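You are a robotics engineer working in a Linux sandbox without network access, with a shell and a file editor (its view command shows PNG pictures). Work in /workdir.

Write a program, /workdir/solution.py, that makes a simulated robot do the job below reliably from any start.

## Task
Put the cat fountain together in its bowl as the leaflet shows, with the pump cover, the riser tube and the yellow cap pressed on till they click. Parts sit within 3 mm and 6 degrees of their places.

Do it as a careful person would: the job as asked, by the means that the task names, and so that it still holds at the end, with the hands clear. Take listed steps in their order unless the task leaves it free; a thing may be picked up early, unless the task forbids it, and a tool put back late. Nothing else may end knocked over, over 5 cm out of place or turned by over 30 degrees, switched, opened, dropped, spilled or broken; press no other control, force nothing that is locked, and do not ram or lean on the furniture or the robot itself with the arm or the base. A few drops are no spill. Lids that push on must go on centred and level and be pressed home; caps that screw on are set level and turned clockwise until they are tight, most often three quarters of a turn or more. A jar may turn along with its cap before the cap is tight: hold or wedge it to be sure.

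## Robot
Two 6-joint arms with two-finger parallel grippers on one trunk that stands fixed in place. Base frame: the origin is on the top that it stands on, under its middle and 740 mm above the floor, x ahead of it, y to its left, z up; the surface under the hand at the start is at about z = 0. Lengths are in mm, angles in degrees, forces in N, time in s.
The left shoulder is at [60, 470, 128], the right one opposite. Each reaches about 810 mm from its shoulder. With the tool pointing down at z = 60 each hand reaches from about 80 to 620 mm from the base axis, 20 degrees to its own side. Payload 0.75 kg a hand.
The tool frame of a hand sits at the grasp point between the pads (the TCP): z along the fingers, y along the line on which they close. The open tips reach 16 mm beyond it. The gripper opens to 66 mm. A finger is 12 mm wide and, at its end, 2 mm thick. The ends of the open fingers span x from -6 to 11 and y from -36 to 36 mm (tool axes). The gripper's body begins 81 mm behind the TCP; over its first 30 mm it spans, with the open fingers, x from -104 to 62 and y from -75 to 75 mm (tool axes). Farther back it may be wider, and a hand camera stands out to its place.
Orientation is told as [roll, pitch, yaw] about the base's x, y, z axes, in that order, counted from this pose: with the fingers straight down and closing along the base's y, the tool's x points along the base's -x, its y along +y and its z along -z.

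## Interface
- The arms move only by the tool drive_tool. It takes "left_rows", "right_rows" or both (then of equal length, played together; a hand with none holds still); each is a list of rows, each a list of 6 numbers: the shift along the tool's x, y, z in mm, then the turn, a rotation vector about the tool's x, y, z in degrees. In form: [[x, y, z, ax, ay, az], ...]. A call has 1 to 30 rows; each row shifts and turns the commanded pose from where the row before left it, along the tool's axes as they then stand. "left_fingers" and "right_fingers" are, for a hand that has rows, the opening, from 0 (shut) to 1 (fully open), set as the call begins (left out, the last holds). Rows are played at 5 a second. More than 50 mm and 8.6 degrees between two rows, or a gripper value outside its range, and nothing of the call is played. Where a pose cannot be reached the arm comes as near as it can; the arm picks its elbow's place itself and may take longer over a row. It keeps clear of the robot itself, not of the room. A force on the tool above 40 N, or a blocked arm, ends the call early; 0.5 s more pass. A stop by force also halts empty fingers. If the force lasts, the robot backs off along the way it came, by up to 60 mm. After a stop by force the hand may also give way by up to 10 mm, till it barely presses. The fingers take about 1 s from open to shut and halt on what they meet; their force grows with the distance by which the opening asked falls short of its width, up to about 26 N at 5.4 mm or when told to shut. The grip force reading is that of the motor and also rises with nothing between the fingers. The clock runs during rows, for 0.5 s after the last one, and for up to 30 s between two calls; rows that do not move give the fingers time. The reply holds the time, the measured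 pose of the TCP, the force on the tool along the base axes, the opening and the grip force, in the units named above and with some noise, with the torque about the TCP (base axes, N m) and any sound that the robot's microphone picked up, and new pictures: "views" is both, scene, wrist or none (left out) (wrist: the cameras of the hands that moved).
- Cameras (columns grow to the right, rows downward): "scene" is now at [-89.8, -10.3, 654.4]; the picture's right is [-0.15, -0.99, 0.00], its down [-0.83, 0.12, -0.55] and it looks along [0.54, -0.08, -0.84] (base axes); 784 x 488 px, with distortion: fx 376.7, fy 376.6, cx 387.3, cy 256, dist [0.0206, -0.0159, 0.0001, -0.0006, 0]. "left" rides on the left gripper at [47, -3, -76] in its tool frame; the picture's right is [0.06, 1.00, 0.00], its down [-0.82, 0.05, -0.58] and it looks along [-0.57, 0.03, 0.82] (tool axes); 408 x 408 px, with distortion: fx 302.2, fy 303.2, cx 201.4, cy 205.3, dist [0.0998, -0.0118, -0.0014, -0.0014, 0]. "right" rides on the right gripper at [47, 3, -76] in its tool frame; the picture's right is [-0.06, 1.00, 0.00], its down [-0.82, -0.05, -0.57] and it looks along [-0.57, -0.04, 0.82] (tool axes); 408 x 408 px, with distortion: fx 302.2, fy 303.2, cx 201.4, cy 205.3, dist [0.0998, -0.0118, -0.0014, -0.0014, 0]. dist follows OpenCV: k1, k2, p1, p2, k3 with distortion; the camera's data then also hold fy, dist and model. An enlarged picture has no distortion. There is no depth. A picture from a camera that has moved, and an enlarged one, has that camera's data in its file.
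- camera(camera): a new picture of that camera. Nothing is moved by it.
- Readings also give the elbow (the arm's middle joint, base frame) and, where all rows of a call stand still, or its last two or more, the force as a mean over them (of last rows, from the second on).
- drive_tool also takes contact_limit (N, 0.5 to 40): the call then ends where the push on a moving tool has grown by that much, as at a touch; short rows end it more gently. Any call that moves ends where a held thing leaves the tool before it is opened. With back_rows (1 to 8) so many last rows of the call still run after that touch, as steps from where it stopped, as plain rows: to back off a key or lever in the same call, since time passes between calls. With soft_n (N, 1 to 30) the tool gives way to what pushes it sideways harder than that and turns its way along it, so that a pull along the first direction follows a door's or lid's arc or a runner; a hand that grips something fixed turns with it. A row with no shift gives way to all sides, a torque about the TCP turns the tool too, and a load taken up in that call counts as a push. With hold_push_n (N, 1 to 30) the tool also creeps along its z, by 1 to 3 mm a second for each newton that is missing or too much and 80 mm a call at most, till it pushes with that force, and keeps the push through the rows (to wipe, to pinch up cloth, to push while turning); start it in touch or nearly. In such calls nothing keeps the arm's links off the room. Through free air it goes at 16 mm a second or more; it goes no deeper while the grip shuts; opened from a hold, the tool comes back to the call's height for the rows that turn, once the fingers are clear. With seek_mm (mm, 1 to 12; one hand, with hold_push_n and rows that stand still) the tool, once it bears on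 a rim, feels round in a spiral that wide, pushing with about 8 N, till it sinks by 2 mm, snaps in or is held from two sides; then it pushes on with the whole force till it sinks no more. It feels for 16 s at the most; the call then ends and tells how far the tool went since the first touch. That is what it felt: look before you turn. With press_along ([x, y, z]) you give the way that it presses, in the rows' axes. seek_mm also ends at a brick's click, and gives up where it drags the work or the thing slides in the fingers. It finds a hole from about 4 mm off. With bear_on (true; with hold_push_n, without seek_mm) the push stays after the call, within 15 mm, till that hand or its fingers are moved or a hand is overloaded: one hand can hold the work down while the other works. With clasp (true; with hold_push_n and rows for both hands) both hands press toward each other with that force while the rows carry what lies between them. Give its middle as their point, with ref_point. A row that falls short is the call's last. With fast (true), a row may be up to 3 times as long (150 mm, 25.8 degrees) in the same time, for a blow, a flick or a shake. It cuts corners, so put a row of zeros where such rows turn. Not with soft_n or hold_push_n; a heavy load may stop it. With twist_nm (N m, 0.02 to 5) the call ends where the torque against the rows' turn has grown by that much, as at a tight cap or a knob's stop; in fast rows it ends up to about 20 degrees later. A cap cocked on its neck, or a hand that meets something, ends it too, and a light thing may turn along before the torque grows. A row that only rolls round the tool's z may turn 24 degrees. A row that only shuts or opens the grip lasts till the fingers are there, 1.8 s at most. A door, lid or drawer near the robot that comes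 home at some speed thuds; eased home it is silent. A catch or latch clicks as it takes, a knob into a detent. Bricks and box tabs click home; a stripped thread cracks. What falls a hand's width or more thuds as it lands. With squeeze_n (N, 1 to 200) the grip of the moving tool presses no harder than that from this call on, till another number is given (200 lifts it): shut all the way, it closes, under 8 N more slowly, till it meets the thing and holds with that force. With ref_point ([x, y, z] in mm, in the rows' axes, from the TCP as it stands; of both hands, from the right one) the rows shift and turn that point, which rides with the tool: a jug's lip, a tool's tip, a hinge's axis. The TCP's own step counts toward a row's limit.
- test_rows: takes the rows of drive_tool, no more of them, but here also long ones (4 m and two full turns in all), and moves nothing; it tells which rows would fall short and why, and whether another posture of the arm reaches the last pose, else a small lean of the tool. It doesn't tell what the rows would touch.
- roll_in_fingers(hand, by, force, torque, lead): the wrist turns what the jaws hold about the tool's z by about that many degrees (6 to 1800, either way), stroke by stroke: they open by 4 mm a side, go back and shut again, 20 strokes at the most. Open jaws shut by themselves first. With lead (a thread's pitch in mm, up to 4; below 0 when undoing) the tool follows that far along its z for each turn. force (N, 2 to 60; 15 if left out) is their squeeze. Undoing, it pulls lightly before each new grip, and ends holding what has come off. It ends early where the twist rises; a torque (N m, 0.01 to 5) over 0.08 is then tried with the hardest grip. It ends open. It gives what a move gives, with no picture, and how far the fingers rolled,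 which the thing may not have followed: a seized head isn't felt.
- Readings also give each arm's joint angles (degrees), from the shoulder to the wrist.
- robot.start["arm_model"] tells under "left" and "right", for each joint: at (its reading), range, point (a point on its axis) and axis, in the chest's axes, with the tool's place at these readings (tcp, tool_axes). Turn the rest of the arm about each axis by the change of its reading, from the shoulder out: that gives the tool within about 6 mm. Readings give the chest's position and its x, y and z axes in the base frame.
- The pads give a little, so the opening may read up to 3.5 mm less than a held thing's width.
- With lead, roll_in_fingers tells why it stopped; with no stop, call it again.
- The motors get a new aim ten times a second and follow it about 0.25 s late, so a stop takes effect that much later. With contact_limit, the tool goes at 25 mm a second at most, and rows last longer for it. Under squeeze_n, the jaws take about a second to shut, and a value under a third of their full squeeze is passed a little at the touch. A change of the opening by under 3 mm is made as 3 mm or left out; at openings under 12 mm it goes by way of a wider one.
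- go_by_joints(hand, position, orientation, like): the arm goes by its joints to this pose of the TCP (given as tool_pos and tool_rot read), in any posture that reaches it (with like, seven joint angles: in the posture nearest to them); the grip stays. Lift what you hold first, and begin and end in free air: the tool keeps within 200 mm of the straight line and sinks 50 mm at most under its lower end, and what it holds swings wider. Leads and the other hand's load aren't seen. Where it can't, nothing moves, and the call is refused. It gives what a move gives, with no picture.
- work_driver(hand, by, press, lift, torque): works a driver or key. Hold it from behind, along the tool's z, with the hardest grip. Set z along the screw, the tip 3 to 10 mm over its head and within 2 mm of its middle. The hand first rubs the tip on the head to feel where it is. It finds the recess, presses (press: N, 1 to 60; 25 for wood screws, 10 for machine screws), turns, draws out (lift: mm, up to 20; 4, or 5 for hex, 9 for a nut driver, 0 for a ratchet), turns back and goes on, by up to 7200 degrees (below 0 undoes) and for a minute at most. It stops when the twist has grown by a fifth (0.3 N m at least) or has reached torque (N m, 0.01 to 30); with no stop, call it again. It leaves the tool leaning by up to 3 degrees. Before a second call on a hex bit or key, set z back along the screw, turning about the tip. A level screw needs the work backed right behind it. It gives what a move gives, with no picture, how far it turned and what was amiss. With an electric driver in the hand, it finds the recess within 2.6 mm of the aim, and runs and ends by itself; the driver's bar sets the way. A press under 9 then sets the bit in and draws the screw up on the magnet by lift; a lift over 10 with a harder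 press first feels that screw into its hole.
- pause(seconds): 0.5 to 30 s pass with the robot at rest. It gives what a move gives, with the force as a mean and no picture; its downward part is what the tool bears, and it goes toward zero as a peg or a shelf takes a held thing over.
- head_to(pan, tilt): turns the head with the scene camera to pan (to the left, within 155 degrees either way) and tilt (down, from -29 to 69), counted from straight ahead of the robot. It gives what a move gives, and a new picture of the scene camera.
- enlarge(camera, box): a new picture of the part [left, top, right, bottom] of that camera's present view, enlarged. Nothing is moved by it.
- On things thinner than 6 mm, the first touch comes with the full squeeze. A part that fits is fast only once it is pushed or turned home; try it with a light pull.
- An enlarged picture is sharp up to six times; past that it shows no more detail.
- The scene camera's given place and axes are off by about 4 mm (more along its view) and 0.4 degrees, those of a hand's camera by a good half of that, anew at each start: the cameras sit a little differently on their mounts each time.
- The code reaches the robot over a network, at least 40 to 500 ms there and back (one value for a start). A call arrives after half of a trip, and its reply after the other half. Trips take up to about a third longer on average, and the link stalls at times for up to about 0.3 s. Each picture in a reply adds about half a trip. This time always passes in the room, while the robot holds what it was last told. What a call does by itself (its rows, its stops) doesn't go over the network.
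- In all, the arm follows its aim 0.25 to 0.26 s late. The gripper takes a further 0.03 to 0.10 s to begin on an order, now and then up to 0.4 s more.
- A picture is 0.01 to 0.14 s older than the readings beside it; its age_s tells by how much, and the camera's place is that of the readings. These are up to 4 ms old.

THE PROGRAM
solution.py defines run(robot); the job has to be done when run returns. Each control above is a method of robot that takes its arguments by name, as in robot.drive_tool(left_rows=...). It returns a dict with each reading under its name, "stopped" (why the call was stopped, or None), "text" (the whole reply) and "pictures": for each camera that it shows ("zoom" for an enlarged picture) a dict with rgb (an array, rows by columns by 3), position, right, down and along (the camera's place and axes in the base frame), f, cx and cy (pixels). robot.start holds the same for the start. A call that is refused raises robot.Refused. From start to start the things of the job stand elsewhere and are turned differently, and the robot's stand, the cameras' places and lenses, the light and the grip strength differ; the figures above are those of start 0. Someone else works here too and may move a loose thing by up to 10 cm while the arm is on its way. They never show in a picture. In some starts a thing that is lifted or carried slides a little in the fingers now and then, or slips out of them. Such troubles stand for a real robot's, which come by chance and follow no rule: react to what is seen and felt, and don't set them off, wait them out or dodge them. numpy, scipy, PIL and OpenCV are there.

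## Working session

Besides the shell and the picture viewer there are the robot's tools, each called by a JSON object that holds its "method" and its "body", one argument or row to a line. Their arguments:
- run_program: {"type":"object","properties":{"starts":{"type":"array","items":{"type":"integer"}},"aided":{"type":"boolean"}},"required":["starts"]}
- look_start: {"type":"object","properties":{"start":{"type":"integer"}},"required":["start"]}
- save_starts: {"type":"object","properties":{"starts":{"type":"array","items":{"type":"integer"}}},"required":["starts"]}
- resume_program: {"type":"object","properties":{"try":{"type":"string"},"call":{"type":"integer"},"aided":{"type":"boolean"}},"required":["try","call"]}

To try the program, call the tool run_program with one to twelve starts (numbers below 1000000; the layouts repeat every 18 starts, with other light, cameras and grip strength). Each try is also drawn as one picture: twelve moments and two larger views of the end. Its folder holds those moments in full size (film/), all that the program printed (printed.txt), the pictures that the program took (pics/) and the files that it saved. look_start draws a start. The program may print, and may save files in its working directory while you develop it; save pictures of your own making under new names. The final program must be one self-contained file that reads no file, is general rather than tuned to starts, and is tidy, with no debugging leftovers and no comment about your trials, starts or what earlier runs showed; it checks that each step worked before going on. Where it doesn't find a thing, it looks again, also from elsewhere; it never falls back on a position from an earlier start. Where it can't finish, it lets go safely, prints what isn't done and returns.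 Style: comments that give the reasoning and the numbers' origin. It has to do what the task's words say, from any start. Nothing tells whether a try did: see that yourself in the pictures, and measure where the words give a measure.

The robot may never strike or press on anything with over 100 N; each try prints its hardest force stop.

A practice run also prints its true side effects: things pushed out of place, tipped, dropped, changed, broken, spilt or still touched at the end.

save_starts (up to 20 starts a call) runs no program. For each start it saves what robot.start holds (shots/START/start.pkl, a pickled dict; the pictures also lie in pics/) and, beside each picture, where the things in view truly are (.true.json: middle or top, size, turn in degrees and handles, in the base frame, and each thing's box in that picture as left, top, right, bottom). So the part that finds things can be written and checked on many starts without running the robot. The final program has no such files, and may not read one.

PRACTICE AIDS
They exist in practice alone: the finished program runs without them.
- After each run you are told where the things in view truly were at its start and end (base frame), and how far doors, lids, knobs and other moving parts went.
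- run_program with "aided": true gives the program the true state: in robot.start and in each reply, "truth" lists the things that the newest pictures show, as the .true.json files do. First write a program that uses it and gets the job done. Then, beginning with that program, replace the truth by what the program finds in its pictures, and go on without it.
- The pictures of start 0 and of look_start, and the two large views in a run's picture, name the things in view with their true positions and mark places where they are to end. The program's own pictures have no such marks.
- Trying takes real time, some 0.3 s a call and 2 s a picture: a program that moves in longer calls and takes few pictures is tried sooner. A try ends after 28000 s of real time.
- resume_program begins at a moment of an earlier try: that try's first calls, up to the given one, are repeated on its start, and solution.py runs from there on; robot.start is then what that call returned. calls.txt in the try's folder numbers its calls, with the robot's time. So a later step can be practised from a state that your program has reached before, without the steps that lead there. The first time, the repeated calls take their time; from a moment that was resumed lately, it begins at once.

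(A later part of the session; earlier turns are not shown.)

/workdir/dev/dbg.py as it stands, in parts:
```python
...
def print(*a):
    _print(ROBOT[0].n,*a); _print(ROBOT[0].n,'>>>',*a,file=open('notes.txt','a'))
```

```bash
cd /workdir/dev; cat m6_cal.py m7_survey.py log.py dbg.py e20.py f.py mk.sh sub.py
```

```text
# ----------------------------------------------------------------------------
# Calibration
# ----------------------------------------------------------------------------

def adjust(arms, sightings, rough):
    """Fits joint offsets and camera mounts so that all sightings show one level bowl on the table.

    A sighting is (arm, joint readings, the bowl in the camera's frame). Returns the bowl's place
    and each sighting's miss in mm.
    """
    middle = BOWL.shape.middle
    mounts = {arm: arm.told_mount for arm in arms}

    def misses(x):
        out = []
        for arm, q, seen in sightings:
            own = x[3 + 12 * arms.index(arm):][:12]
            bowl = arm.chain(q + own[:6])[0] @ mounts[arm].nudged(own[6:]) @ seen
            # A sighting is good to about 0.2 mm and 0.1 degrees.
            out.append(np.r_[(bowl(middle) - middle - x[:3]) / 0.2, np.degrees(bowl.R[:2, 2]) / 0.1])
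        return np.array(out)

    # What the robot's description allows: some degrees at the joints, some mm at the cameras.
    start = np.r_[rough, np.zeros(12 * len(arms))]
    allowed = np.r_[6, 6, 0.3, np.tile([2, 1, 1, 3, 3, 3, 3, 2, 4, 0.3, 0.3, 0.3], len(arms))]
    x = least_squares(lambda x: np.r_[misses(x).ravel(), (x - start) / allowed], start, loss="soft_l1", x_scale=allowed).x
    for k, arm in enumerate(arms):
        arm.offsets, arm.mount_error = x[3 + 12 * k:9 + 12 * k], x[9 + 12 * k:15 + 12 * k]
    return x[:3], 0.2 * np.linalg.norm(misses(x)[:, :3], axis=1)


def sight_bowl(arm, view, place, sure):
    """The bowl near place, in a picture of a hand whose pose is as yet unsure by some degrees."""
    along = unit(place - view.pose.p)
    tilts, depths = ((0,), (-4, 0, 4)) if sure else ((-5, -2.5, 0, 2.5, 5), (-12, -6, 0, 6, 12))
    middle = BOWL.shape.middle
    guesses = [Pose(place + middle + along * d, turn([a, b, 0])) @ Pose(-middle) for a in tilts for b in tilts for d in depths]
    return locate(view, BOWL.shape, guesses, 15 if sure else 35, spread_of(10, 10, 3, 0.1), level=False, tries=6)


# Lean, sideways lean, roll and distance from the bowl for the calibration's pictures: the leans
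# tell the camera's height on the hand, the rolls its place across, the distances the elbow's offset.
CALIBRATION_VIEWS = [(5, 0, 0, 230), (20, 10, 25, 190), (0, 10, 70, 210), (-8, 0, 30, 170),
                     (22, -8, 0, 260), (0, -10, -70, 210), (18, -10, -35, 180), (-8, 0, 0, 180)]


def viewpoint(arm, place, relief, lean, sideways, roll, distance):
    """A pose from which the hand's camera looks at place, leaning more where the arm needs it."""
    for more in range(0, 40, 3):
        axes = turn(unit((place - arm.shoulder) * [1, 1, 0]) * sideways) @ arm.facing(place, lean + more, roll)
        camera = Pose(R=axes) @ arm.mount
        pose = Pose(place + UP * 40 - camera.p - camera.R[:, 2] * distance, axes)
        pose.p[2] = max(pose.p[2], 135.0)
        if arm.ease(pose) > 3 and relief.clearance(pose(hand_points(OPEN))) > 35:
            return pose
    return None


def calibrate(rig, place, things):
    """Calibrates both arms on the bowl, which stands near place. Returns its true place."""
    sightings, relief = [], Relief(things)
    for arm in rig.arms:
        for spec in CALIBRATION_VIEWS:
            pose = viewpoint(arm, place, relief, *spec)
            if pose is None:
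                continue
            view = arm.view(travel(arm, pose, things, views="wrist")["pictures"][arm.hand])
            fit = sight_bowl(arm, view, place, arm.calibrated)
            if fit.share > 0.55:
                sightings.append((arm, view.joints, view.pose.inv() @ fit.pose))
                place, misses = adjust(rig.arms, sightings, place)
                arm.calibrated = sum(s[0] is arm for s in sightings) >= 4
        park(arm, things)
        if not arm.calibrated or np.sort(misses)[-2] > 1.5:
            raise Trouble(f"the {arm.hand} hand's pictures of the bowl do not agree")
    note("cal", place, round(misses.max(), 1), len(misses), *[a.offsets for a in rig.arms])
    return place


# ----------------------------------------------------------------------------
# Finding the things on the table
# ----------------------------------------------------------------------------

class Head:
    """The scene camera. Its tilt of 55 degrees shows all of the table that the hands reach."""

    def __init__(self, rig):
        self.rig, self.told, self.error = rig, None, np.zeros(3)

    def look(self, points=None, margin=10.0):
        if points is None:
            view = View(self.rig.call("head_to", pan=0, tilt=55)["pictures"]["scene"])
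            self.told = view.pose
        else:
            view = View(self.rig.enlarged("scene", self.told.shifted(self.error), points, margin))
        view.pose = view.pose.shifted(self.error)
        return view


def table_grid(step):
    """Points over the part of the table that the hands can reach, and a little more."""
    return np.stack(np.meshgrid(np.arange(-60, 780, step), np.arange(-660, 661, step), [0.0], indexing="ij"), -1)[:, :, 0]


def tones(view):
    """Brightness, redness and blueness of each pixel, as logarithms of its ratio to the table's wood."""
    logs = np.log(view.image + 4.0)
    tone = np.dstack([logs.mean(2), logs[..., 0] - logs[..., 1], np.maximum(logs[..., 2] - logs[..., 1], -1.4)])
    uv = view.project(table_grid(8.0))
    seen = view.sample(uv[view.open_at(uv)], tone)
    # Wood is reddish and low in blue under any of the cameras' colour casts.
    wood = seen[(seen[:, 1] > 0.02) & (np.abs(seen[:, 2] + 0.35) < 0.2)]
    return tone - np.median(wood if len(wood) else seen, 0)


def likeness(view, off, unknown):
    """From 1 for pixels whose tone is well within its tolerance (off < 1) to 0."""
    like = (1 / (1 + (off ** 2).sum(2) ** 2)).astype(np.float32)
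    like[view.hidden > 0] = like[[0, -1]] = like[:, [0, -1]] = unknown
    return like


def likely_places(view, tone, part):
    """Poses at which the part's outline is filled with its colour and has wood round it, the best first."""
    # Shade changes brightness far more than hue; wood looks paler where it is lit more.
    own = likeness(view, (tone - part.colour) / (0.4 * np.abs(part.colour) + [0.35, 0.06, 0.06]), 0.0)
    wood = likeness(view, (tone - tone[..., :1].clip(-0.1, 0.3) * [0, -0.2, 0.35]) / [0.7, 0.13, 0.14], 0.4)
    own, shape = own * (1 - wood), part.shape
    grid = table_grid(np.clip(shape.radius / 6, 3, 10))
    rests = [pose @ Pose(-shape.middle * [1, 1, 0])
             for pose in turned(Pose(UP * part.rest), range(0, 360, 20) if part is CARTRIDGE else [0])]
    # Spots a little within the outline: each lies a fifth of the way from one corner to another.
    pairs = np.random.default_rng(0).choice(shape.corners, (2, 60))
    spots = 0.8 * pairs[0] + 0.2 * pairs[1]
    merits = []
    for rest in rests:
        corners = rest(shape.corners)
        inner = np.mean([view.sample(view.project(grid + spot), own) for spot in rest(spots)], 0)
        outline = []
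        for way in ring(1.0)[::2]:
            # The outline is made by the part's foot on the near side and by its top on the far side.
            near, far = (corners[np.argmax(corners @ (way + UP * slant))] for slant in (-0.5, 0.5))
            outline.append(grid + 9 * way + np.where(((grid - view.pose.p) @ way > 0)[..., None], far, near))
        outline = [a + (b - a) * share for a, b in zip(outline, np.roll(outline, 1, 0))
                   for share in np.linspace(0, 1, int(np.abs(b - a).mean() / 12) + 1, endpoint=False)]
        merits.append(inner * np.mean([view.sample(view.project(spot), wood) for spot in outline], 0) ** 2)
    best, merit = np.argmax(merits, 0), np.max(merits, 0)
    peaks = np.argwhere((merit == cv2.dilate(merit, np.ones((9, 9), np.uint8))) & (merit > 0.05))
    peaks = peaks[np.argsort(-merit[tuple(peaks.T)])]
    return [rests[best[i, j]].shifted(grid[i, j]) for i, j in peaks]


def confirm(eye, part, place, known):
    """The fit of the part near place in an enlarged picture."""
    shape = part.shape
    view = eye.look(place(shape.corners), 15 + shape.radius)
    # Steps of turn move the part's rim by about 4 mm.
    step = max(4.0, 230 / shape.radius)
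    angles = np.arange(-40, 41, step) if part is CARTRIDGE else np.arange(0, part.period or 1, step)
    guesses = [pose.raised(up) @ Pose(-shape.middle) for pose in turned(place @ Pose(shape.middle), angles) for up in (-4, 0, 4)]
    others = [thing.solid for thing in known if thing.part is BOWL]
    return locate(view, shape, guesses, 10 + 0.15 * shape.radius, spread_of(5, 3, 0.3, 5 if part.period else 0.01), others, tries=8)


def find_leaflet(view, bowl):
    """The leaflet stands somewhere behind the bowl and faces the robot."""
    guesses = [Pose(bowl.pose.p + [x, y, 0], yawed(angle))
               for x in range(110, 300, 30) for y in range(-150, 151, 60) for angle in range(-15, 16, 3)]
    fit = locate(view, LEAFLET.shape, guesses, 35, spread_of(20, 2, 0.5, 4), [bowl.solid], tries=12)
    note("leaflet", fit, fit.pose.p, round(fit.pose.yaw))
    return [Thing(LEAFLET, fit.pose.upright())] if fit.share > 0.25 else []


def hide_robot(view, arms):
    for x, y, radius, top in ROBOT_BODY:
        # Above 80 mm the trunk leans back, out of the pictures.
        view.hide(np.vstack([ring(radius), ring(radius) + UP * min(top, 80)]) + [x, y, 0], 2)
    for arm in arms:
        for piece in arm.pieces():
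            view.hide(piece, 2)


def search(eye, wanted, known):
    """The wanted parts that a camera shows among the known things."""
    view = eye.look()
    hide_robot(view, [arm for arm in eye.rig.arms if arm is not eye])
    tone, found = tones(view), []
    # A large part has room for a small one of its colour, so the large ones are taken out first.
    for part in sorted(wanted, key=lambda part: -part.shape.radius):
        for thing in known + found:
            view.hide(thing.pose(thing.part.shape.corners), 2)
        for place in likely_places(view, tone, part)[:3]:
            fit = confirm(eye, part, place, known + found)
            note("confirm", part.name, fit, fit.pose.p, round(fit.pose.yaw))
            if fit.share > 0.4:
                found.append(Thing(part, fit.pose.upright()))
                if part is BOWL:
                    found += find_leaflet(view, found[-1])
                break
    return found
import pickle
np.set_printoptions(suppress=True,precision=2,linewidth=200)
class Log:
    def __init__(s,robot):
        s.robot=robot; s.start=robot.start; s.Refused=robot.Refused; s.log=[('start',{},s.strip(robot.start))]; s.n=0
    def strip(s,r):
        r=dict(r); r['pictures']={k:{a:b for a,b in p.items() if a!='rgb'} for k,p in r.get('pictures',{}).items()}; return r
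    def __getattr__(s,name):
        def f(**kw):
            s.n+=1
            try: r=getattr(s.robot,name)(**kw)
            except s.Refused as e:
                s.log.append((name,kw,{'refused':str(e)})); raise
            s.log.append((name,kw,s.strip(r))); return r
        return f
    def save(s): pickle.dump(s.log,open('log.pkl','wb'))
DBG=[]; ROBOT=[None]
_locate=locate
def locate(view,shape,guesses,span,spread,others=(),**kw):
    f=_locate(view,shape,guesses,span,spread,others,**kw); LAST[:]=[view,shape,f,others]; return f
LAST=[]
def note(*a):
    out=[]
    for k,x in enumerate(a):
        if isinstance(x,Fit):
            ref=a[k+1] if k+1<len(a) and isinstance(a[k+1],Pose) else x.pose
            out.append('%.2f/%d'%(x.share,x.count)+' d'+str(np.round(x.pose.minus(ref),1)))
            if LAST:
                view,shape,f,others=LAST; im=view.rgb.copy(); im[view.hidden>0]=im[view.hidden>0]*0.7+[0,0,60]
                for u in view.project(x.pose(visible_edges(view,shape,x.pose,others,7.)[0])): cv2.circle(im,tuple(np.round(u*16).astype(int)),18,(255,0,0),-1,cv2.LINE_AA,4)
                im=cv2.resize(im,(300,300),interpolation=cv2.INTER_AREA); t='%d %s %.2f'%(ROBOT[0].n,a[0],x.share)
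                cv2.putText(im,t,(3,14),0,0.5,(255,255,255),3); cv2.putText(im,t,(3,14),0,0.5,(200,0,0),1); DBG.append(im)
        elif isinstance(x,Pose): pass
        elif isinstance(x,np.ndarray): out.append(str(np.round(x,1)))
        else: out.append(str(x))
    open('notes.txt','a').write('%d %s\n'%(ROBOT[0].n,' '.join(' '.join(out).split())))
def dump():
    for p in range(0,len(DBG),24):
        ims=DBG[p:p+24]; ims+= [ims[0]*0]*(-len(ims)%6)
        cv2.imwrite('fits%d.jpg'%(p//24),np.vstack([np.hstack(ims[r:r+6]) for r in range(0,len(ims),6)])[...,::-1])
HOLDER=Part('holder',Shape([],lines=box((-29,-22,0),(81,22,12))),(0,0,0),360)
NAMES={'fountain bowl':BOWL,'fountain pump':PUMP,'impeller':IMPELLER,'foam sleeve':SLEEVE,'filter carrier':CARRIER,'filter cartridge':CARTRIDGE,'drinking dish':DISH,'fountain flower':FLOWER,'pump cover':COVER,'riser tube':RISER,'bubbler cap':CAP,'drying holder':HOLDER,'leaflet':LEAFLET}
def true_things(T):
    out=[]
    for t in T:
        p=NAMES[t['name']]; c=np.array([*t['centre'][:2],t['foot_top_z'][0]]); pose=Pose(c,yawed(t['yaw']))
        if p is CARTRIDGE: pose=pose@Pose(R=yawed(90))@Pose([-38.2,0,0])
        if p is HOLDER: pose=pose@Pose([-26,0,0])
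        if p is LEAFLET: pose=pose@Pose(R=yawed(90))@Pose([-96.5,0,0])
        out.append(Thing(p,pose))
    return out
_print=print
def print(*a):
    _print(ROBOT[0].n,*a); _print(ROBOT[0].n,'>>>',*a,file=open('notes.txt','a'))
_run=run
def run(robot):
    robot=ROBOT[0]=Log(robot)
    try: _run(robot)
    finally: robot.save(); dump()
import sys,glob,cv2,numpy as np,re
# f.py RUN_start call call ...: fit overlays of those calls
ims=[]
for arg in sys.argv[1:]:
    r,calls=arg.split(':'); d='/workdir/runs/'+r; T=[]
    for f in sorted(glob.glob(d+'/fits*.jpg'),key=lambda f:int(f.split('fits')[-1][:-4])):
        im=cv2.imread(f); T+=[im[a:a+300,b:b+300] for a in range(0,im.shape[0],300) for b in range(0,im.shape[1],300)]
    N=[int(l.split()[0]) for l in open(d+'/notes.txt') if re.search(r' \d\.\d\d/\d+ ',l)]
    ims+=[T[k] for c in calls.split(',') for k,n in enumerate(N) if n==int(c)]
k=min(4,len(ims)); ims+=[ims[0]*0]*(-len(ims)%k)
cv2.imwrite('/workdir/pics/a.png',np.vstack([np.hstack(ims[r:r+k]) for r in range(0,len(ims),k)]))
#!/bin/bash
cd /workdir/dev; cat m[0-9]_*.py log.py dbg.py "$@" > ../solution.py; python3 -m py_compile ../solution.py
def sub(f,*pairs):
    s=open(f).read()
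    for a,b in pairs:
        assert a in s,(f,a)
        s=s.replace(a,b)
    open(f,'w').write(s)
def between(f,a,b,new):
    s=open(f).read(); i=s.index(a); j=s.index(b,i) if b else len(s)
    open(f,'w').write(s[:i]+new+s[j:])
```

```bash
cd /workdir/runs; ls | tail -12; grep -v confirm 027_start43/notes.txt | awk '$1>200'
```

```text
026_start33
026_start5
027_start36
027_start37
027_start38
027_start40
027_start41
027_start42
027_start43
027_start44
027_start45
027_start46
203 inspect foam sleeve 0.89/372 d[-0.1 0.4 -0.2 0.1 0.1 0. ]
204 PLAN riser tube left 0 0
205 rim 0.87/171 d[ 0.1 -0. 0. 0. 0. 0. ]
208 sight bowl 0.85/340 d[ 0.4 0.5 0. -0.2 0. -0. ]
209 sight pump cover 0.89/396 d[-0.2 -0. -0.2 0. -0.1 -0. ]
212 pick riser tube 0.82/207 d[-1.3 -0.3 -1.6 -0.2 -0.1 0. ]
214 pick riser tube 0.76/227 d[-0.3 -0.3 0.1 -0.2 -0.1 -0. ]
220 grip [ 0.6 -1.1 -0.2] 12.7 14.6
222 hold riser tube 0.83/108 d[-0.3 -0.1 0.9 -0.3 -0.3 -0. ]
225 rim 0.88/198 d[ 0. -0. 0. 0. 0. 0.]
228 hold riser tube 0.83/107 d[-0. -0.2 -0. 0.1 -0.1 -0. ]
234 lined up 0.1 [ 0.2 -0.5 -2.1 0.4 0.1 -0.1]
235 down -2.0 [-0.1 -0.3 2.8 -0.2 -0.2 -0.1] [-0.1 0.5 2.2]
236 press 10 [ 0. -0.4 12.6]
238 heard snap
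238 press 17 [-0.5 0.5 19.6]
243 inspect riser tube 0.77/230 d[ 0.3 0.4 0.3 -0.2 -0.1 -0. ]
243 PLAN filter carrier left 1 0
244 rim 0.88/191 d[ 0.1 -0. 0. 0. 0. 0. ]
247 sight bowl 0.86/345 d[ 0.4 -0. -0.1 -0.1 0. -0. ]
248 sight riser tube 0.78/232 d[-0.2 -0.3 0.2 -0. -0. 0. ]
251 pick filter carrier 0.74/354 d[-2.2 -0.5 -1.9 0.1 -0.2 1.5]
253 pick filter carrier 0.09/284 d[-3.1 -3.5 1.7 -0.3 0.1 -0.7]
253 >>> Trouble: the filter carrier is not where it was
258 rim 0.82/164 d[ 0.2 0.2 -0. 0. 0. 0. ]
259 leaflet 0.89/114 d[0. 0. 0. 0. 0. 0.] [437.7 -18.7 0. ] 1
266 PLAN filter carrier left 1 0
267 rim 0.89/278 d[-0. -0. -0. 0. 0. 0.]
270 sight bowl 0.86/346 d[-0.1 -0.2 -0.1 -0.1 0. -0. ]
271 sight riser tube 0.80/234 d[ 0. -0. 0.3 -0. 0. -0. ]
274 pick filter carrier 0.75/355 d[-2.2 0.2 -3.2 0.2 -0.2 -0.6]
276 pick filter carrier 0.80/287 d[-0.2 -0.3 0.2 0.1 -0.3 0. ]
281 grip [-0.4 -0.2 0. ] 27.0 28
283 hold filter carrier 0.78/202 d[-0.6 -0. 0.4 0.1 0.3 0.1]
288 rim 0.84/145 d[ 0.1 -0. 0. -0. 0. 0. ]
291 hold filter carrier 0.79/200 d[-0.2 0.5 -4. 0.4 -0.1 0.5]
293 lined up 0.2 [-0.5 -0.4 -5.8 1.1 0.5 0. ]
294 down 62.4 [-0. 0.1 58.2 0.2 -0. 0.1] [ 2.1 -4.2 0.6]
295 down -2.0 [-1.2 -0.3 -0.2 -0.1 0.2 -0.2] [-1.9 2.1 -0.4]
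299 inspect filter carrier 0.59/263 d[-0.5 0.3 -0.2 0.6 -0.1 -0.1]
299 PLAN filter cartridge left 8 0
300 rim 0.80/174 d[-0. -0. 0. 0. 0. 0.]
303 sight bowl 0.92/114 d[ 0.4 -0.1 0.3 0.1 -0.1 0. ]
304 sight filter carrier 0.53/362 d[ 0.4 0.5 0.5 0.1 -1.2 0. ]
307 pick filter cartridge 0.79/189 d[-4.5 -0.7 -0.9 0.9 0.5 0.2]
309 pick filter cartridge 0.70/140 d[ 0.3 -0.7 0.4 0.9 0.4 -0. ]
316 grip [0.9 0.2 0.5] 6.8 8
318 hold filter cartridge 0.80/73 d[ 0.4 -0.7 -0.5 0.6 0.4 -0.2]
320 >>> Trouble: the left arm was stopped: stopped in row 5 (left hand): the held thing left the tool; the commanded pose is now the measured one
326 rim 0.37/164 d[ 6.5 0.2 0. -0. -0. -0. ]
327 leaflet 0.89/114 d[0. 0. 0. 0. 0. 0.] [437.6 -18.6 0. ] 1
333 PLAN filter cartridge right 10 0
334 rim 0.73/280 d[-6.6 -0.2 0. 0. -0. -0. ]
334 >>> Trouble: the bowl is not where it was
335 rim 0.70/164 d[-6.5 -0. 0. 0. -0. -0. ]
336 leaflet 0.89/114 d[0. 0. 0. 0. 0. 0.] [437.8 -18.7 -0.1] 1
342 PLAN filter cartridge right 10 0
343 rim 0.70/278 d[-0.1 -0.2 0. 0. -0. -0. ]
347 sight bowl 0.84/113 d[-0.5 -0.3 -0.3 0. -0.1 0. ]
348 sight filter carrier 0.47/360 d[ 0.2 0.1 -0.4 0.5 0. 0.4]
352 pick filter cartridge 0.75/196 d[ 1.6 2.9 4. -0.5 0.1 0.8]
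354 pick filter cartridge 0.73/140 d[ 0.1 0. 0.1 -0.5 -0.1 -0.1]
358 grip [0.5 0.3 0.4] 6.8 8
360 hold filter cartridge 0.75/75 d[-0.2 -0.1 0.1 -1.1 0.7 0.1]
366 rim 0.75/97 d[-0. -0.2 0. 0. 0. 0. ]
369 hold filter cartridge 0.72/75 d[-0.1 -0.1 -3.7 0.2 0.3 0.3]
374 lined up 0.6 [-0.2 0.7 -1.2 -0.3 0.2 0.2]
375 down 3.3 [-0.7 -1. 2.6 -0. 0.2 0. ] [ 0.8 1.9 -0.3]
376 down -2.0 [-0.4 -1.4 0.4 -0.1 0. 0. ] [-1.2 -1.8 -1.4]
380 inspect filter cartridge 0.69/213 d[-0.2 -1.1 -0.2 0.1 0.2 -0.2]
380 PLAN filter cartridge left 6 5
381 rim 0.87/40 d[ 0.5 -0.8 -0. -0. -0. -0. ]
387 sight bowl 0.81/109 d[ 0.3 0.1 -0.8 -0.2 0.1 -0. ]
388 sight filter carrier 0.57/337 d[-0.3 -0.5 -0.5 -0.7 1.4 -0.6]
392 pick filter cartridge 0.79/215 d[-4.6 -1.2 -0.6 -0.1 -0.1 0.1]
394 pick filter cartridge 0.71/155 d[ 0.3 0.4 -0.1 -0.3 0.1 -0.4]
397 grip [-0.2 0.5 -0.2] 6.8 8
399 hold filter cartridge 0.75/72 d[-0.3 0.3 -0.7 -1. 0. 0.2]
404 rim 0.79/191 d[-0. -0.2 -0. 0. 0. 0. ]
407 hold filter cartridge 0.66/74 d[ 0.1 -0.4 0.3 -1.2 0.8 0. ]
411 lined up 0.3 [ 1. -1.5 -0.5 -0.3 -0. 0.1]
412 down 3.3 [-1.7 0.1 3.2 0.1 0. -0. ] [ 0.9 -1.4 -0.7]
413 down -2.0 [-1.6 -0.3 0.8 -0.3 0.1 0. ] [ 0.1 -1.3 -0.1]
417 inspect filter cartridge 0.72/185 d[-2.6 -1.6 -0.3 -0. -0. -0.2]
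417 >>> not seated filter cartridge [-2.6  -1.57 -0.27 -0.03 -0.04 -0.24]
422 pick filter cartridge 0.78/156 d[ 0.3 0.4 -0. -0.1 -0.1 0.1]
424 pick filter cartridge 0.54/140 d[ 0.3 -0.4 1. -0.8 -1.6 0.6]
428 grip [-0.3 0.1 -0.8] 6.8 8
430 hold filter cartridge 0.69/72 d[-0.4 -0.6 -0.2 -0.7 -0. -0.1]
435 rim 0.78/189 d[-0. -0.2 -0. 0. 0. 0. ]
438 hold filter cartridge 0.69/75 d[ 0.8 -0.5 -0.3 0.1 -0.2 -0. ]
442 lined up 0.5 [ 0.8 -0.3 -1.3 0.4 -0.5 -0.3]
443 down 3.3 [-1.8 0.7 2. 0.3 0.2 -0.1] [ 0.2 -0.3 -0.1]
444 down -2.0 [-1.2 -0.8 0.5 -0.3 -0.1 -0.1] [-0.6 0.3 0.3]
448 inspect filter cartridge 0.74/170 d[-3.3 -2.3 -0.5 -0.2 -0.3 0.2]
448 >>> not seated filter cartridge [-3.27 -2.26 -0.53 -0.15 -0.27  0.21]
453 pick filter cartridge 0.77/145 d[-0. 0.6 -0.2 0. 0.1 0.1]
455 pick filter cartridge 0.74/139 d[-0.3 -0.4 -0.1 -0. -0.3 -0.1]
459 grip [ 0.8 -0. 0.8] 6.8 8
461 hold filter cartridge 0.70/75 d[-0.7 -0.3 1.5 -0.1 0.1 -0.2]
466 rim 0.78/188 d[-0. -0.2 -0. 0. 0. 0. ]
469 hold filter cartridge 0.68/77 d[ 0.2 -0.4 -0.9 -0.2 -0.4 0.4]
471 lined up 0.2 [-1. 0.9 -2. 0.7 0.3 0.2]
472 down 3.3 [-0.9 0.9 1.5 0.3 0.2 0.1] [ 0.1 0.3 -0.5]
473 down -2.0 [-0.1 -0.7 0.2 -0.4 -0.2 -0.1] [-0.2 -0.7 0.7]
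477 inspect filter cartridge 0.55/208 d[-2.4 -2.5 0.9 -2. -0.2 -0.7]
477 >>> not seated filter cartridge [-2.39 -2.51  0.95 -1.96 -0.22 -0.67]
477 >>> Trouble: the filter cartridge does not stay in its place
480 rim 0.85/164 d[0. 0. 0. 0. 0. 0.]
481 leaflet 0.89/114 d[0. 0. 0. 0. 0. 0.] [437.8 -18.7 -0.1] 1
542 RELAY filter cartridge None inf
542 >>> Trouble: no hand can bring the filter cartridge to its place
544 rim 0.85/164 d[ 0. 0. -0. 0. 0. 0.]
545 leaflet 0.90/114 d[0. 0. 0. 0. 0. 0.] [437.9 -18.7 -0.1] 1
607 >>> Trouble: the filter cartridge is nowhere to be seen
609 rim 0.85/164 d[0. 0. 0. 0. 0. 0.]
610 leaflet 0.89/114 d[0. 0. 0. 0. 0. 0.] [437.8 -18.7 -0.1] 1
671 >>> Trouble: the filter cartridge is nowhere to be seen
672 >>> Not fitted: filter cartridge, drinking dish, flower, yellow cap
```

```bash
cd /workdir/runs; grep -v confirm 027_start44/notes.txt | awk '$1>390'; ls 027_start44; ls 027_start44/film
```

```text
392 lined up 0.2 [-0.1 0.3 -0.9 -0.3 0.3 -0.1]
393 down 18.4 [ 0.3 0.5 17.8 0. -0.1 -0.1] [1.7 2. 0.1]
394 down -2.0 [ 0.8 1. 0.6 0.3 -0.2 -0.1] [1.5 2.4 1.5]
398 inspect flower 0.63/316 d[0.9 1. 0.8 0.1 0.2 0.6]
406 PLAN yellow cap left 13 15
407 rim 0.50/282 d[ 0.1 0. 0. 0. 0. -0. ]
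410 sight drinking dish 0.80/252 d[ 0.2 1.1 -0.6 -0.4 -0.4 0.4]
411 sight riser tube 0.57/100 d[ 1.2 -3. 2.4 -3.1 -0.4 -0. ]
415 pick yellow cap 0.91/194 d[-8.2 -3.4 4.2 0. 0.2 0. ]
417 pick yellow cap 0.88/283 d[ 0.4 -0. -0.1 -0. 0.2 0. ]
432 grip [-3.2 -1.1 20.2] 0.0 23
432 >>> Trouble: the fingers missed the yellow cap
438 rim 0.47/166 d[ 0.7 0.3 0. 0. 0. -0. ]
439 leaflet 0.87/120 d[0. 0. 0. 0. 0. 0.] [554. 4.3 -0. ] -5
442 PLAN yellow cap left 11 10
443 rim 0.50/282 d[ 0.1 0. 0. 0. 0. -0. ]
446 sight drinking dish 0.78/264 d[-0. 0.2 0.2 -0.4 -0.3 0.3]
447 sight riser tube 0.56/110 d[0.1 0. 1.8 0.2 0.2 0. ]
450 pick yellow cap 0.90/212 d[-8.1 -2.3 4.1 0.4 0.1 -0. ]
452 pick yellow cap 0.85/278 d[ 0.3 -0.3 -0.1 0.4 0.1 -0. ]
467 grip [-2.2 -0.1 20.3] 0.0 23
467 >>> Trouble: the fingers missed the yellow cap
472 rim 0.48/166 d[ 0.7 0.3 0. 0. 0. -0. ]
473 leaflet 0.87/120 d[0. 0. 0. 0. 0. 0.] [554. 4.4 -0. ] -5
476 PLAN yellow cap left 11 10
477 rim 0.49/282 d[ 0.1 0. 0. 0. 0. -0. ]
480 sight drinking dish 0.79/264 d[-0.6 -0.6 -0.2 -0.4 -0.2 0.3]
481 sight riser tube 0.58/106 d[ 1.1 0.5 2.2 0. -0.5 -0. ]
484 pick yellow cap 0.90/212 d[-8.1 -2.5 4.2 0.4 0.1 0. ]
486 pick yellow cap 0.83/278 d[ 0.2 -0.1 0. 0.4 0.1 0. ]
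501 grip [-1.7 -0.1 20.8] 0.0 23
501 >>> Trouble: the fingers missed the yellow cap
506 rim 0.48/166 d[ 0.7 0.3 0. 0. 0. -0. ]
507 leaflet 0.87/120 d[0. 0. 0. 0. 0. 0.] [554. 4.4 -0.1] -5
510 PLAN yellow cap left 10 10
511 rim 0.49/282 d[ 0.1 0. 0. 0. 0. -0. ]
514 sight drinking dish 0.83/263 d[ 0.5 0.1 -0.1 -0.3 -0.4 0.4]
515 sight riser tube 0.57/111 d[-1. -0.6 2.3 -0.3 0.3 0. ]
518 pick yellow cap 0.90/207 d[-7.4 -0.6 1.7 0.4 0.1 -0. ]
520 pick yellow cap 0.85/280 d[ 0.4 -0.3 0.1 0.4 0.1 -0. ]
535 grip [-1.5 -0.5 20.4] 0.0 23
535 >>> Trouble: the fingers missed the yellow cap
539 >>> Not fitted: yellow cap
calls.txt
film
film.png
fits0.jpg
fits1.jpg
fits2.jpg
fits3.jpg
fits4.jpg
fits5.jpg
log.pkl
notes.txt
pics
printed.txt
solution.py
00_0s.png
01_41s.png
02_83s.png
03_125s.png
04_181s.png
05_252s.png
06_402s.png
07_557s.png
08_730s.png
09_777s.png
10_825s.png
11_872s.png
```

```bash
cd /workdir/runs/027_start44; python3 -c "
import pickle,numpy as np
L=pickle.load(open('log.pkl','rb'))
for k in range(412,434):
    n,kw,r=L[k]
    print(k,n,len(kw.get('left_rows',[])),r.get('left_tool_pos'),r.get('left_tool_rot'),r.get('left_joint angles'),r.get('left_wrist_force'),r.get('stopped'))
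print(L[419][2]['text'])
print(L[418][2]['text'])
print(L[0][2]['arm_model']['left'])
"
```

```text
412 drive_tool 30 [268.8, 451.0, 86.5] [-4.5, -8.9, -137.6] [2.3, -14.5, 0.0, 134.5, 3.2, 69.5, -137.0] [1.8, -0.4, 0.0] None
413 drive_tool 10 [211.1, 479.3, 76.3] [-2.1, -14.1, -150.1] [-7.8, -21.7, 0.0, 143.7, 3.4, 71.9, -159.7] [0.3, -0.5, 0.0] None
414 go_by_joints 0 [211.8, 479.6, 76.2] [-2.0, -13.9, -150.2] [-7.9, -21.7, 0.0, 143.7, 3.4, 71.7, -159.9] [0.5, -1.1, -0.4] None
415 enlarge 0 None None None None None
416 drive_tool 6 [204.3, 476.6, 49.3] [-1.8, -14.0, -150.8] [-7.4, -19.3, 0.0, 148.0, 3.8, 65.0, -160.5] [0.8, 0.2, -0.4] None
417 enlarge 0 None None None None None
418 drive_tool 8 [201.8, 475.3, 43.0] [-1.8, -14.7, -151.1] [-7.2, -18.2, 0.0, 148.8, 4.1, 63.7, -160.9] [-0.2, -0.1, 2.1] None
419 drive_tool 2 [201.7, 475.2, 42.9] [-1.8, -14.7, -151.1] [-7.2, -18.2, 0.0, 148.9, 4.1, 63.7, -160.9] [-0.7, 0.5, 1.8] None
420 drive_tool 2 [201.5, 475.2, 42.8] [-1.8, -14.7, -151.1] [-7.2, -18.2, 0.0, 148.9, 4.1, 63.7, -160.9] [0.5, 0.7, 1.6] None
421 drive_tool 2 [202.0, 474.9, 42.2] [-1.7, -14.6, -151.3] [-7.2, -18.0, 0.0, 148.9, 4.1, 63.4, -161.0] [0.6, -0.3, 0.8] None
422 drive_tool 2 [201.9, 474.9, 42.0] [-1.7, -14.6, -151.3] [-7.2, -18.0, 0.0, 149.0, 4.1, 63.3, -161.1] [1.0, 0.0, 0.8] None
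423 drive_tool 2 [201.7, 474.8, 42.0] [-1.7, -14.6, -151.3] [-7.2, -18.0, 0.0, 149.0, 4.1, 63.3, -161.1] [0.5, -0.3, 0.6] None
424 drive_tool 2 [201.6, 474.8, 41.9] [-1.8, -14.6, -151.3] [-7.2, -18.0, 0.0, 149.0, 4.1, 63.3, -161.1] [0.6, 0.1, -0.5] None
425 drive_tool 2 [201.5, 474.8, 41.9] [-1.8, -14.7, -151.3] [-7.2, -18.0, 0.0, 149.0, 4.1, 63.3, -161.1] [0.8, -0.2, 0.1] None
426 drive_tool 2 [201.5, 474.8, 41.8] [-1.8, -14.7, -151.3] [-7.2, -18.0, 0.0, 149.0, 4.1, 63.3, -161.1] [-0.7, 0.2, 1.4] None
427 drive_tool 2 [201.3, 474.9, 41.6] [-1.8, -14.7, -151.3] [-7.2, -18.0, 0.0, 149.0, 4.1, 63.3, -161.1] [-0.7, 0.2, 1.0] None
428 drive_tool 2 [203.0, 475.3, 41.3] [-1.6, -14.2, -151.3] [-7.2, -18.0, 0.0, 149.1, 4.1, 62.8, -161.1] [2.1, -0.4, 1.1] None
429 drive_tool 2 [201.9, 475.0, 41.4] [-1.7, -14.5, -151.3] [-7.2, -18.0, 0.0, 149.1, 4.1, 63.1, -161.1] [0.4, -0.2, 0.1] None
430 drive_tool 2 [201.7, 475.0, 41.4] [-1.7, -14.6, -151.3] [-7.2, -18.0, 0.0, 149.1, 4.1, 63.2, -161.1] [0.3, 0.4, -0.4] None
431 drive_tool 5 [200.9, 475.2, 40.8] [-1.8, -14.9, -151.5] [-7.2, -17.8, 0.0, 149.1, 4.1, 63.2, -161.4] [-0.1, 0.3, 1.4] None
432 drive_tool 5 [200.4, 475.1, 40.4] [-1.9, -15.1, -151.5] [-7.2, -17.6, 0.0, 149.1, 4.1, 63.3, -161.4] [0.2, 0.9, 0.9] None
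433 drive_tool 5 [200.1, 474.9, 40.2] [-1.9, -15.2, -151.5] [-7.2, -17.5, 0.0, 149.1, 4.1, 63.3, -161.4] [-0.6, 0.1, 0.9] None
clock: 698.7
left_tool_pos: [201.7, 475.2, 42.9]
left_tool_rot: [-1.8, -14.7, -151.1]
left_wrist_force: [-0.7, 0.5, 1.8]
left_wrist_torque: [-0.04, 0.02, 0.04]
left_gripper_width: 45.0
left_gripper_force: 0.1
left_joint angles: [-7.2, -18.2, 0.0, 148.9, 4.1, 63.7, -160.9]
left_elbow: [22.9, 464.8, 432.1]
left hand out of reach, approached as far as the arm can: row 1 (row 1: the arm would meet the robot's body; short by 6.0 mm and 2.0 degrees)
right_tool_pos: [294.4, -468.1, 236.3]
right_tool_rot: [1.6, 1.8, -1.0]
right_wrist_force: [0.0, -0.4, 0.5]
right_wrist_torque: [-0.02, -0.01, 0.01]
right_gripper_width: 65.9
right_gripper_force: 0.1
right_joint angles: [-0.9, -22.4, 0.0, 110.9, 1.6, 93.3, 0.2]
right_elbow: [1.0, -468.9, 427.9]
left joints allow a turn about the tool's z of: [10.0, 0.0]
chest position: [-0.1, -0.0, 127.9]
chest axes: [[1.0, 0.0, 0.0], [0.0, 1.0, 0.0], [0.0, 0.0, 1.0]]
head pan, tilt: [-0.1, 55.1]
clock: 697.9
left_tool_pos: [201.8, 475.3, 43.0]
left_tool_rot: [-1.8, -14.7, -151.1]
left_wrist_force: [-0.2, -0.1, 2.1]
left_wrist_torque: [0.0, 0.07, 0.02]
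left_gripper_width: 45.0
left_gripper_force: 0.1
left_joint angles: [-7.2, -18.2, 0.0, 148.8, 4.1, 63.7, -160.9]
left_elbow: [22.9, 464.8, 432.1]
left hand out of reach, approached as far as the arm can: row 3 (row 3: the arm would meet the robot's body; short by 5.0 mm and 0.0 degrees)
right_tool_pos: [294.4, -468.1, 236.3]
right_tool_rot: [1.6, 1.8, -1.0]
right_wrist_force: [0.5, 0.0, 0.2]
right_wrist_torque: [-0.02, -0.03, -0.03]
right_gripper_width: 65.9
right_gripper_force: 0.1
right_joint angles: [-0.9, -22.4, 0.0, 110.9, 1.6, 93.3, 0.2]
right_elbow: [1.0, -468.9, 427.9]
left joints allow a turn about the tool's z of: [10.0, 0.0]
chest position: [-0.1, -0.0, 127.9]
chest axes: [[1.0, 0.0, 0.0], [0.0, 1.0, 0.0], [0.0, 0.0, 1.0]]
head pan, tilt: [-0.1, 55.1]
{'at': [50.36, 7.94, 0.0, 80.1, 0.08, 93.02, 50.09], 'range': [[-175.0, 175.0], [-104.0, 70.0], [0.0, 0.0], [2.0, 178.0], [-175.0, 175.0], [-105.0, 126.0], [-175.0, 175.0]], 'point': [[60.0, 470.0, -48.0], [60.0, 470.0, 0.0], [60.0, 470.0, 0.0], [124.1, 392.7, 288.9], [251.6, 238.8, 295.8], [315.3, 161.8, 299.2], [314.0, 163.2, 194.5]], 'axis': [[0.0, 0.0, -1.0], [0.7701, 0.6379, 0.0], [0.0, 0.0, 0.0], [0.7701, 0.6379, 0.0], [-0.6376, 0.7696, -0.0342], [0.7701, 0.6379, -0.0015], [0.013, -0.0134, 0.9998]], 'slides': [False, False, False, False, False, False, False], 'tcp': [312.8, 164.5, 99.5], 'tool_axes': [[-0.9999, 0.0039, 0.0122], [0.004, 0.9999, 0.0133], [-0.0122, 0.0134, -0.9998]]}
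```

```bash
cd /workdir/runs; cat > /workdir/dev/slips.py <<'E'
import pickle,glob,numpy as np,re,collections,sys
C=collections.Counter()
for d in sorted(glob.glob('/workdir/runs/*/log.pkl')):
    name=d.split('/')[-2]
    if name[:3]<(sys.argv[1] if len(sys.argv)>1 else '015'): continue
    L=pickle.load(open(d,'rb')); reach=[]
    for k,(n,kw,r) in enumerate(L):
        if r.get('stopped'):
            h='left' if 'left' in r['stopped'][:32] else 'right'
            print(name,k,n,r['clock'],r['stopped'][:75],r[h+'_tool_pos'],r.get('heard'))
        if n!='test_rows' and 'out of reach' in r.get('text',''): reach.append(k)
    if reach: print(name,'reach',reach[:12],len(reach))
E
python3 /workdir/dev/slips.py; cat 027_start43/calls.txt | tail -3
```

```text
015_start0 110 drive_tool 231.0 stopped in row 2 (right hand): the held thing left the tool; the commanded  [179.9, -91.7, 27.5] None
018_start0 33 drive_tool 112.4 stopped in row 6 (right hand): the held thing left the tool; the commanded  [241.8, -279.7, 48.3] None
019_start0 35 drive_tool 116.3 stopped in row 11 (right hand): the held thing left the tool; the commanded [355.3, -87.6, 101.1] None
025_start13 52 drive_tool 132.8 stopped in row 7 (right hand): the held thing left the tool; the commanded  [430.9, -596.4, 49.4] None
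025_start13 536 drive_tool 854.4 stopped in row 8 (left hand): the held thing left the tool; the commanded p [311.4, -133.6, 111.5] None
027_start43 320 drive_tool 585.2 stopped in row 5 (left hand): the held thing left the tool; the commanded p [335.5, 298.4, 75.9] None
027_start43 reach [186] 1
027_start44 reach [416, 418, 419, 431, 453, 454, 466, 487, 488, 500, 521, 522] 13
027_start45 reach [183] 1
027_start46 521 drive_tool 838.6 stopped in row 8 (left hand): the force on the tool passed its limit at 41  [353.7, -46.5, 122.5] None
670 1163.9 s enlarge
671 1164.7 s enlarge
672 1167.5 s drive_tool
```

```bash
cd /workdir/dev; python3 f.py 027_start43:326,387,388,407,417,448,477,380
```

```text
(no output)
```

View /workdir/pics/a.png

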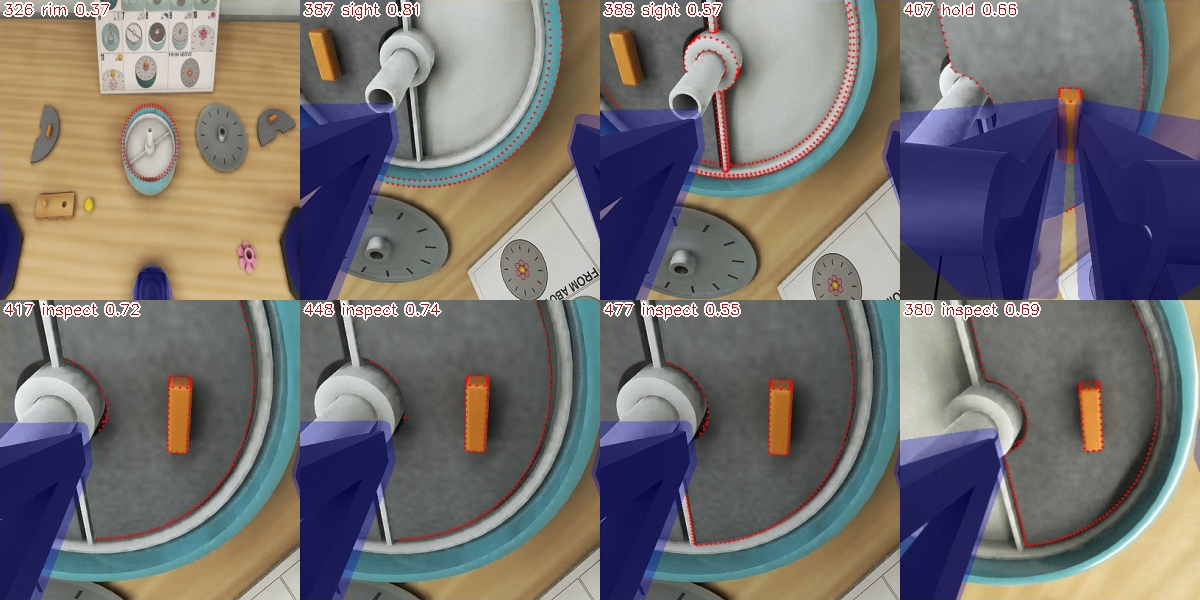

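```bash
cd /workdir/dev; cat lib.py util.py | head -120; ls ../runs/027_start43/pics | sed -n 1,8p; grep cal ../runs/027_start43/notes.txt; cat s2.py
```

```text
import glob
for _f in sorted(glob.glob('/workdir/dev/m[0-9]_*.py')): exec(compile(open(_f).read(),_f,'exec'))
from util import *
def overlay(view,items,size=408,crop=True,gamma=False):
    """items: (shape,pose[,others])"""
    P=[view.project(it[1](visible_edges(view,it[0],it[1],it[2] if len(it)>2 else (),6*1.0)[0])) for it in items]
    al=np.concatenate(P)
    lo,hi=(np.maximum(al.min(0)-20,0),np.minimum(al.max(0)+20,view.size)) if crop and len(al) else (np.zeros(2),view.size)
    k=size/(hi-lo).max(); im=view.rgb.copy()
    if gamma: im=(255*(im/255.)**.6).astype(np.uint8)
    im[view.hidden>0]=im[view.hidden>0]*0.7+[0,0,60]
    im=cv2.warpAffine(im,np.array([[k,0,-k*lo[0]],[0,k,-k*lo[1]]]),(size,size),flags=cv2.INTER_CUBIC)
    for uv,c in zip(P,[(255,0,0),(0,255,0),(255,0,255),(0,0,255)]*5):
        for u in (uv-lo)*k: cv2.circle(im,tuple(np.round(u*16).astype(int)),16,c,-1,cv2.LINE_AA,4)
    return im
def grid(ims,out='/workdir/pics/a.png',cols=4,labels=None):
    h=max(i.shape[0] for i in ims); w=max(i.shape[1] for i in ims); W=np.zeros((h*((len(ims)+cols-1)//cols),w*min(cols,len(ims)),3),np.uint8)
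    for n,i in enumerate(ims):
        i=np.ascontiguousarray(i)
        if labels: cv2.putText(i,str(labels[n]),(3,14),0,0.45,(255,255,255),3); cv2.putText(i,str(labels[n]),(3,14),0,0.45,(200,0,0),1)
        W[(n//cols)*h:(n//cols)*h+i.shape[0],(n%cols)*w:(n%cols)*w+i.shape[1]]=i
    Image.fromarray(W).save(out)
class FakeRobot:
    def __init__(s,start): s.start=start
def rig_of(log,cal=None):
    st=dict(log[0][2]); st['pictures']={c:loadpic(p['file']) for c,p in st['pictures'].items()}
    rig=Rig(FakeRobot(st))
    for n,kw,r in log[1:]:
        if 'left_tool_pos' in r and any(h in r['pictures'] for h in ('left','right')):
            for a in rig.arms: a.take(r)
    if cal is not None:
        for a,(o,m) in zip(rig.arms,cal): a.offsets=np.array(o); a.mount_error=np.array(m); a.calibrated=True
    return rig
CAL0=[([-1.67,-0.1,-0.01,2.22,2.31,-0.69],[-0.3,-0.7,-0.18,-0.49,-0.25,0.01]),([-0.71,-0.12,-0.01,2.42,0.11,-3.13],[-0.48,-0.75,-0.6,-0.01,0.14,0.04])]
import glob,json,os,pickle,numpy as np
from PIL import Image
np.set_printoptions(suppress=True,precision=2,linewidth=200)
def loadpic(f):
    p=json.load(open(f[:-4]+'.json')); p['rgb']=np.array(Image.open(f).convert('RGB')); return p
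def rundir(n): return glob.glob(f'/workdir/runs/{n:03d}_*')[0]
def pic(n,k,cam='*'): return loadpic(glob.glob(rundir(n)+f'/pics/{k:03d}_{cam}.png')[0])
def truth(s): 
    return json.load(open(f'/workdir/shots/{s%18}/pics/000_scene.true.json'))['things']
def loadlog(d):
    """log entries with their pictures' file names attached (matched by order)"""
    if not d.startswith('/'): d='/workdir/runs/'+d
    log=pickle.load(open(d+'/log.pkl','rb'))
    files={}
    for f in sorted(glob.glob(d+'/pics/*.png'),key=lambda f:int(os.path.basename(f).split('_')[0])): files.setdefault(os.path.basename(f)[:-4].split('_')[1],[]).append(f)
    for n,kw,r in log:
        for c,P in r.get('pictures',{}).items():
            P['file']=files[c].pop(0) if files.get(c) else None
    return log
000_left.json
000_left.png
000_right.json
000_right.png
000_scene.json
000_scene.png
003_scene.json
003_scene.png
34 cal [259.2 6.7 -0.3] 0.6 16 [ 0.6 0. 0.3 -1. -0.7 -1.6] [ 0. 0.2 0.3 -0.7 0.3 -0.6]
from lib import *
import lib,sys
exec(open('dbg.py').read().split('_print=print')[0])
lib.note=lambda *a:None
res={}; ims=[]
for r in sys.argv[1:]:
    log=loadlog(r); rig=rig_of(log); rep=[x for x in log if x[0]=='head_to'][0][2]
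    for a in rig.arms: a.take(rep)
    v=View(loadpic(rep['pictures']['scene']['file'])); T=true_things(truth(int(r.split('start')[1])))
    for (x, y, radius, top) in ROBOT_BODY: v.hide(np.vstack([ring(radius), ring(radius) + UP * min(top,80)]) + [x, y, 0], 2)
    for a in rig.arms:
        for p in a.pieces(): v.hide(p,2)
    tone=tones(v); im=v.rgb.copy(); im[v.hidden>0,2]=160; ims.append(im)
    for part in (BOWL,LEAFLET,CARRIER,DISH,CARTRIDGE,SLEEVE,PUMP,COVER,FLOWER,CAP,RISER,IMPELLER):
        if part is LEAFLET:
            t0=[t for t in T if t.part is LEAFLET][0]; f=[]; lib.note=lambda *a:f.extend(a); find_leaflet(v,[t for t in T if t.part is BOWL][0]); res.setdefault('leaflet',[]).append('%.2f %s'%(f[1].share,f[1].pose.minus(t0.pose)[[0,1,5]].round()))
        else:
            M=[]; lib.note=lambda *a:M.extend(a[2]); L=likely_places(v,tone,part)
            if part in (CARTRIDGE,RISER,IMPELLER) and '-v' in os.environ.get('V',''): print(r,part.name,[(int(m),p(part.shape.middle).round()[:2].tolist(),round(p.yaw)) for m,p in zip(M,L[:4])],[(t.pose(part.shape.middle).round()[:2].tolist(),round(t.pose.yaw)) for t in T if t.part is part])
            for t in T:
                if t.part is part:
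                    d=[norm(p(part.shape.middle)-t.pose(part.shape.middle)) for p in L[:5]]; k=next((k for k,x in enumerate(d) if x<25),None)
                    res.setdefault(part.name,[]).append('- %s'%v.sample(v.project(t.pose([part.shape.middle*[1,1,1.8]+[part.shape.radius*.7,0,0]])),tone)[0] if k is None else '%d:%d/%d d%d%s'%(k,M[k],(M+[0,0])[1+(part is CARTRIDGE)],d[k],' y%d'%wrap(L[k].yaw-t.pose.yaw) if part is CARTRIDGE else ''))
        for t in T:
            if t.part is part: v.hide(t.pose(part.shape.corners),3)
for k,r in res.items(): print(k,' | '.join(r))
grid(ims[:2],cols=1)
```

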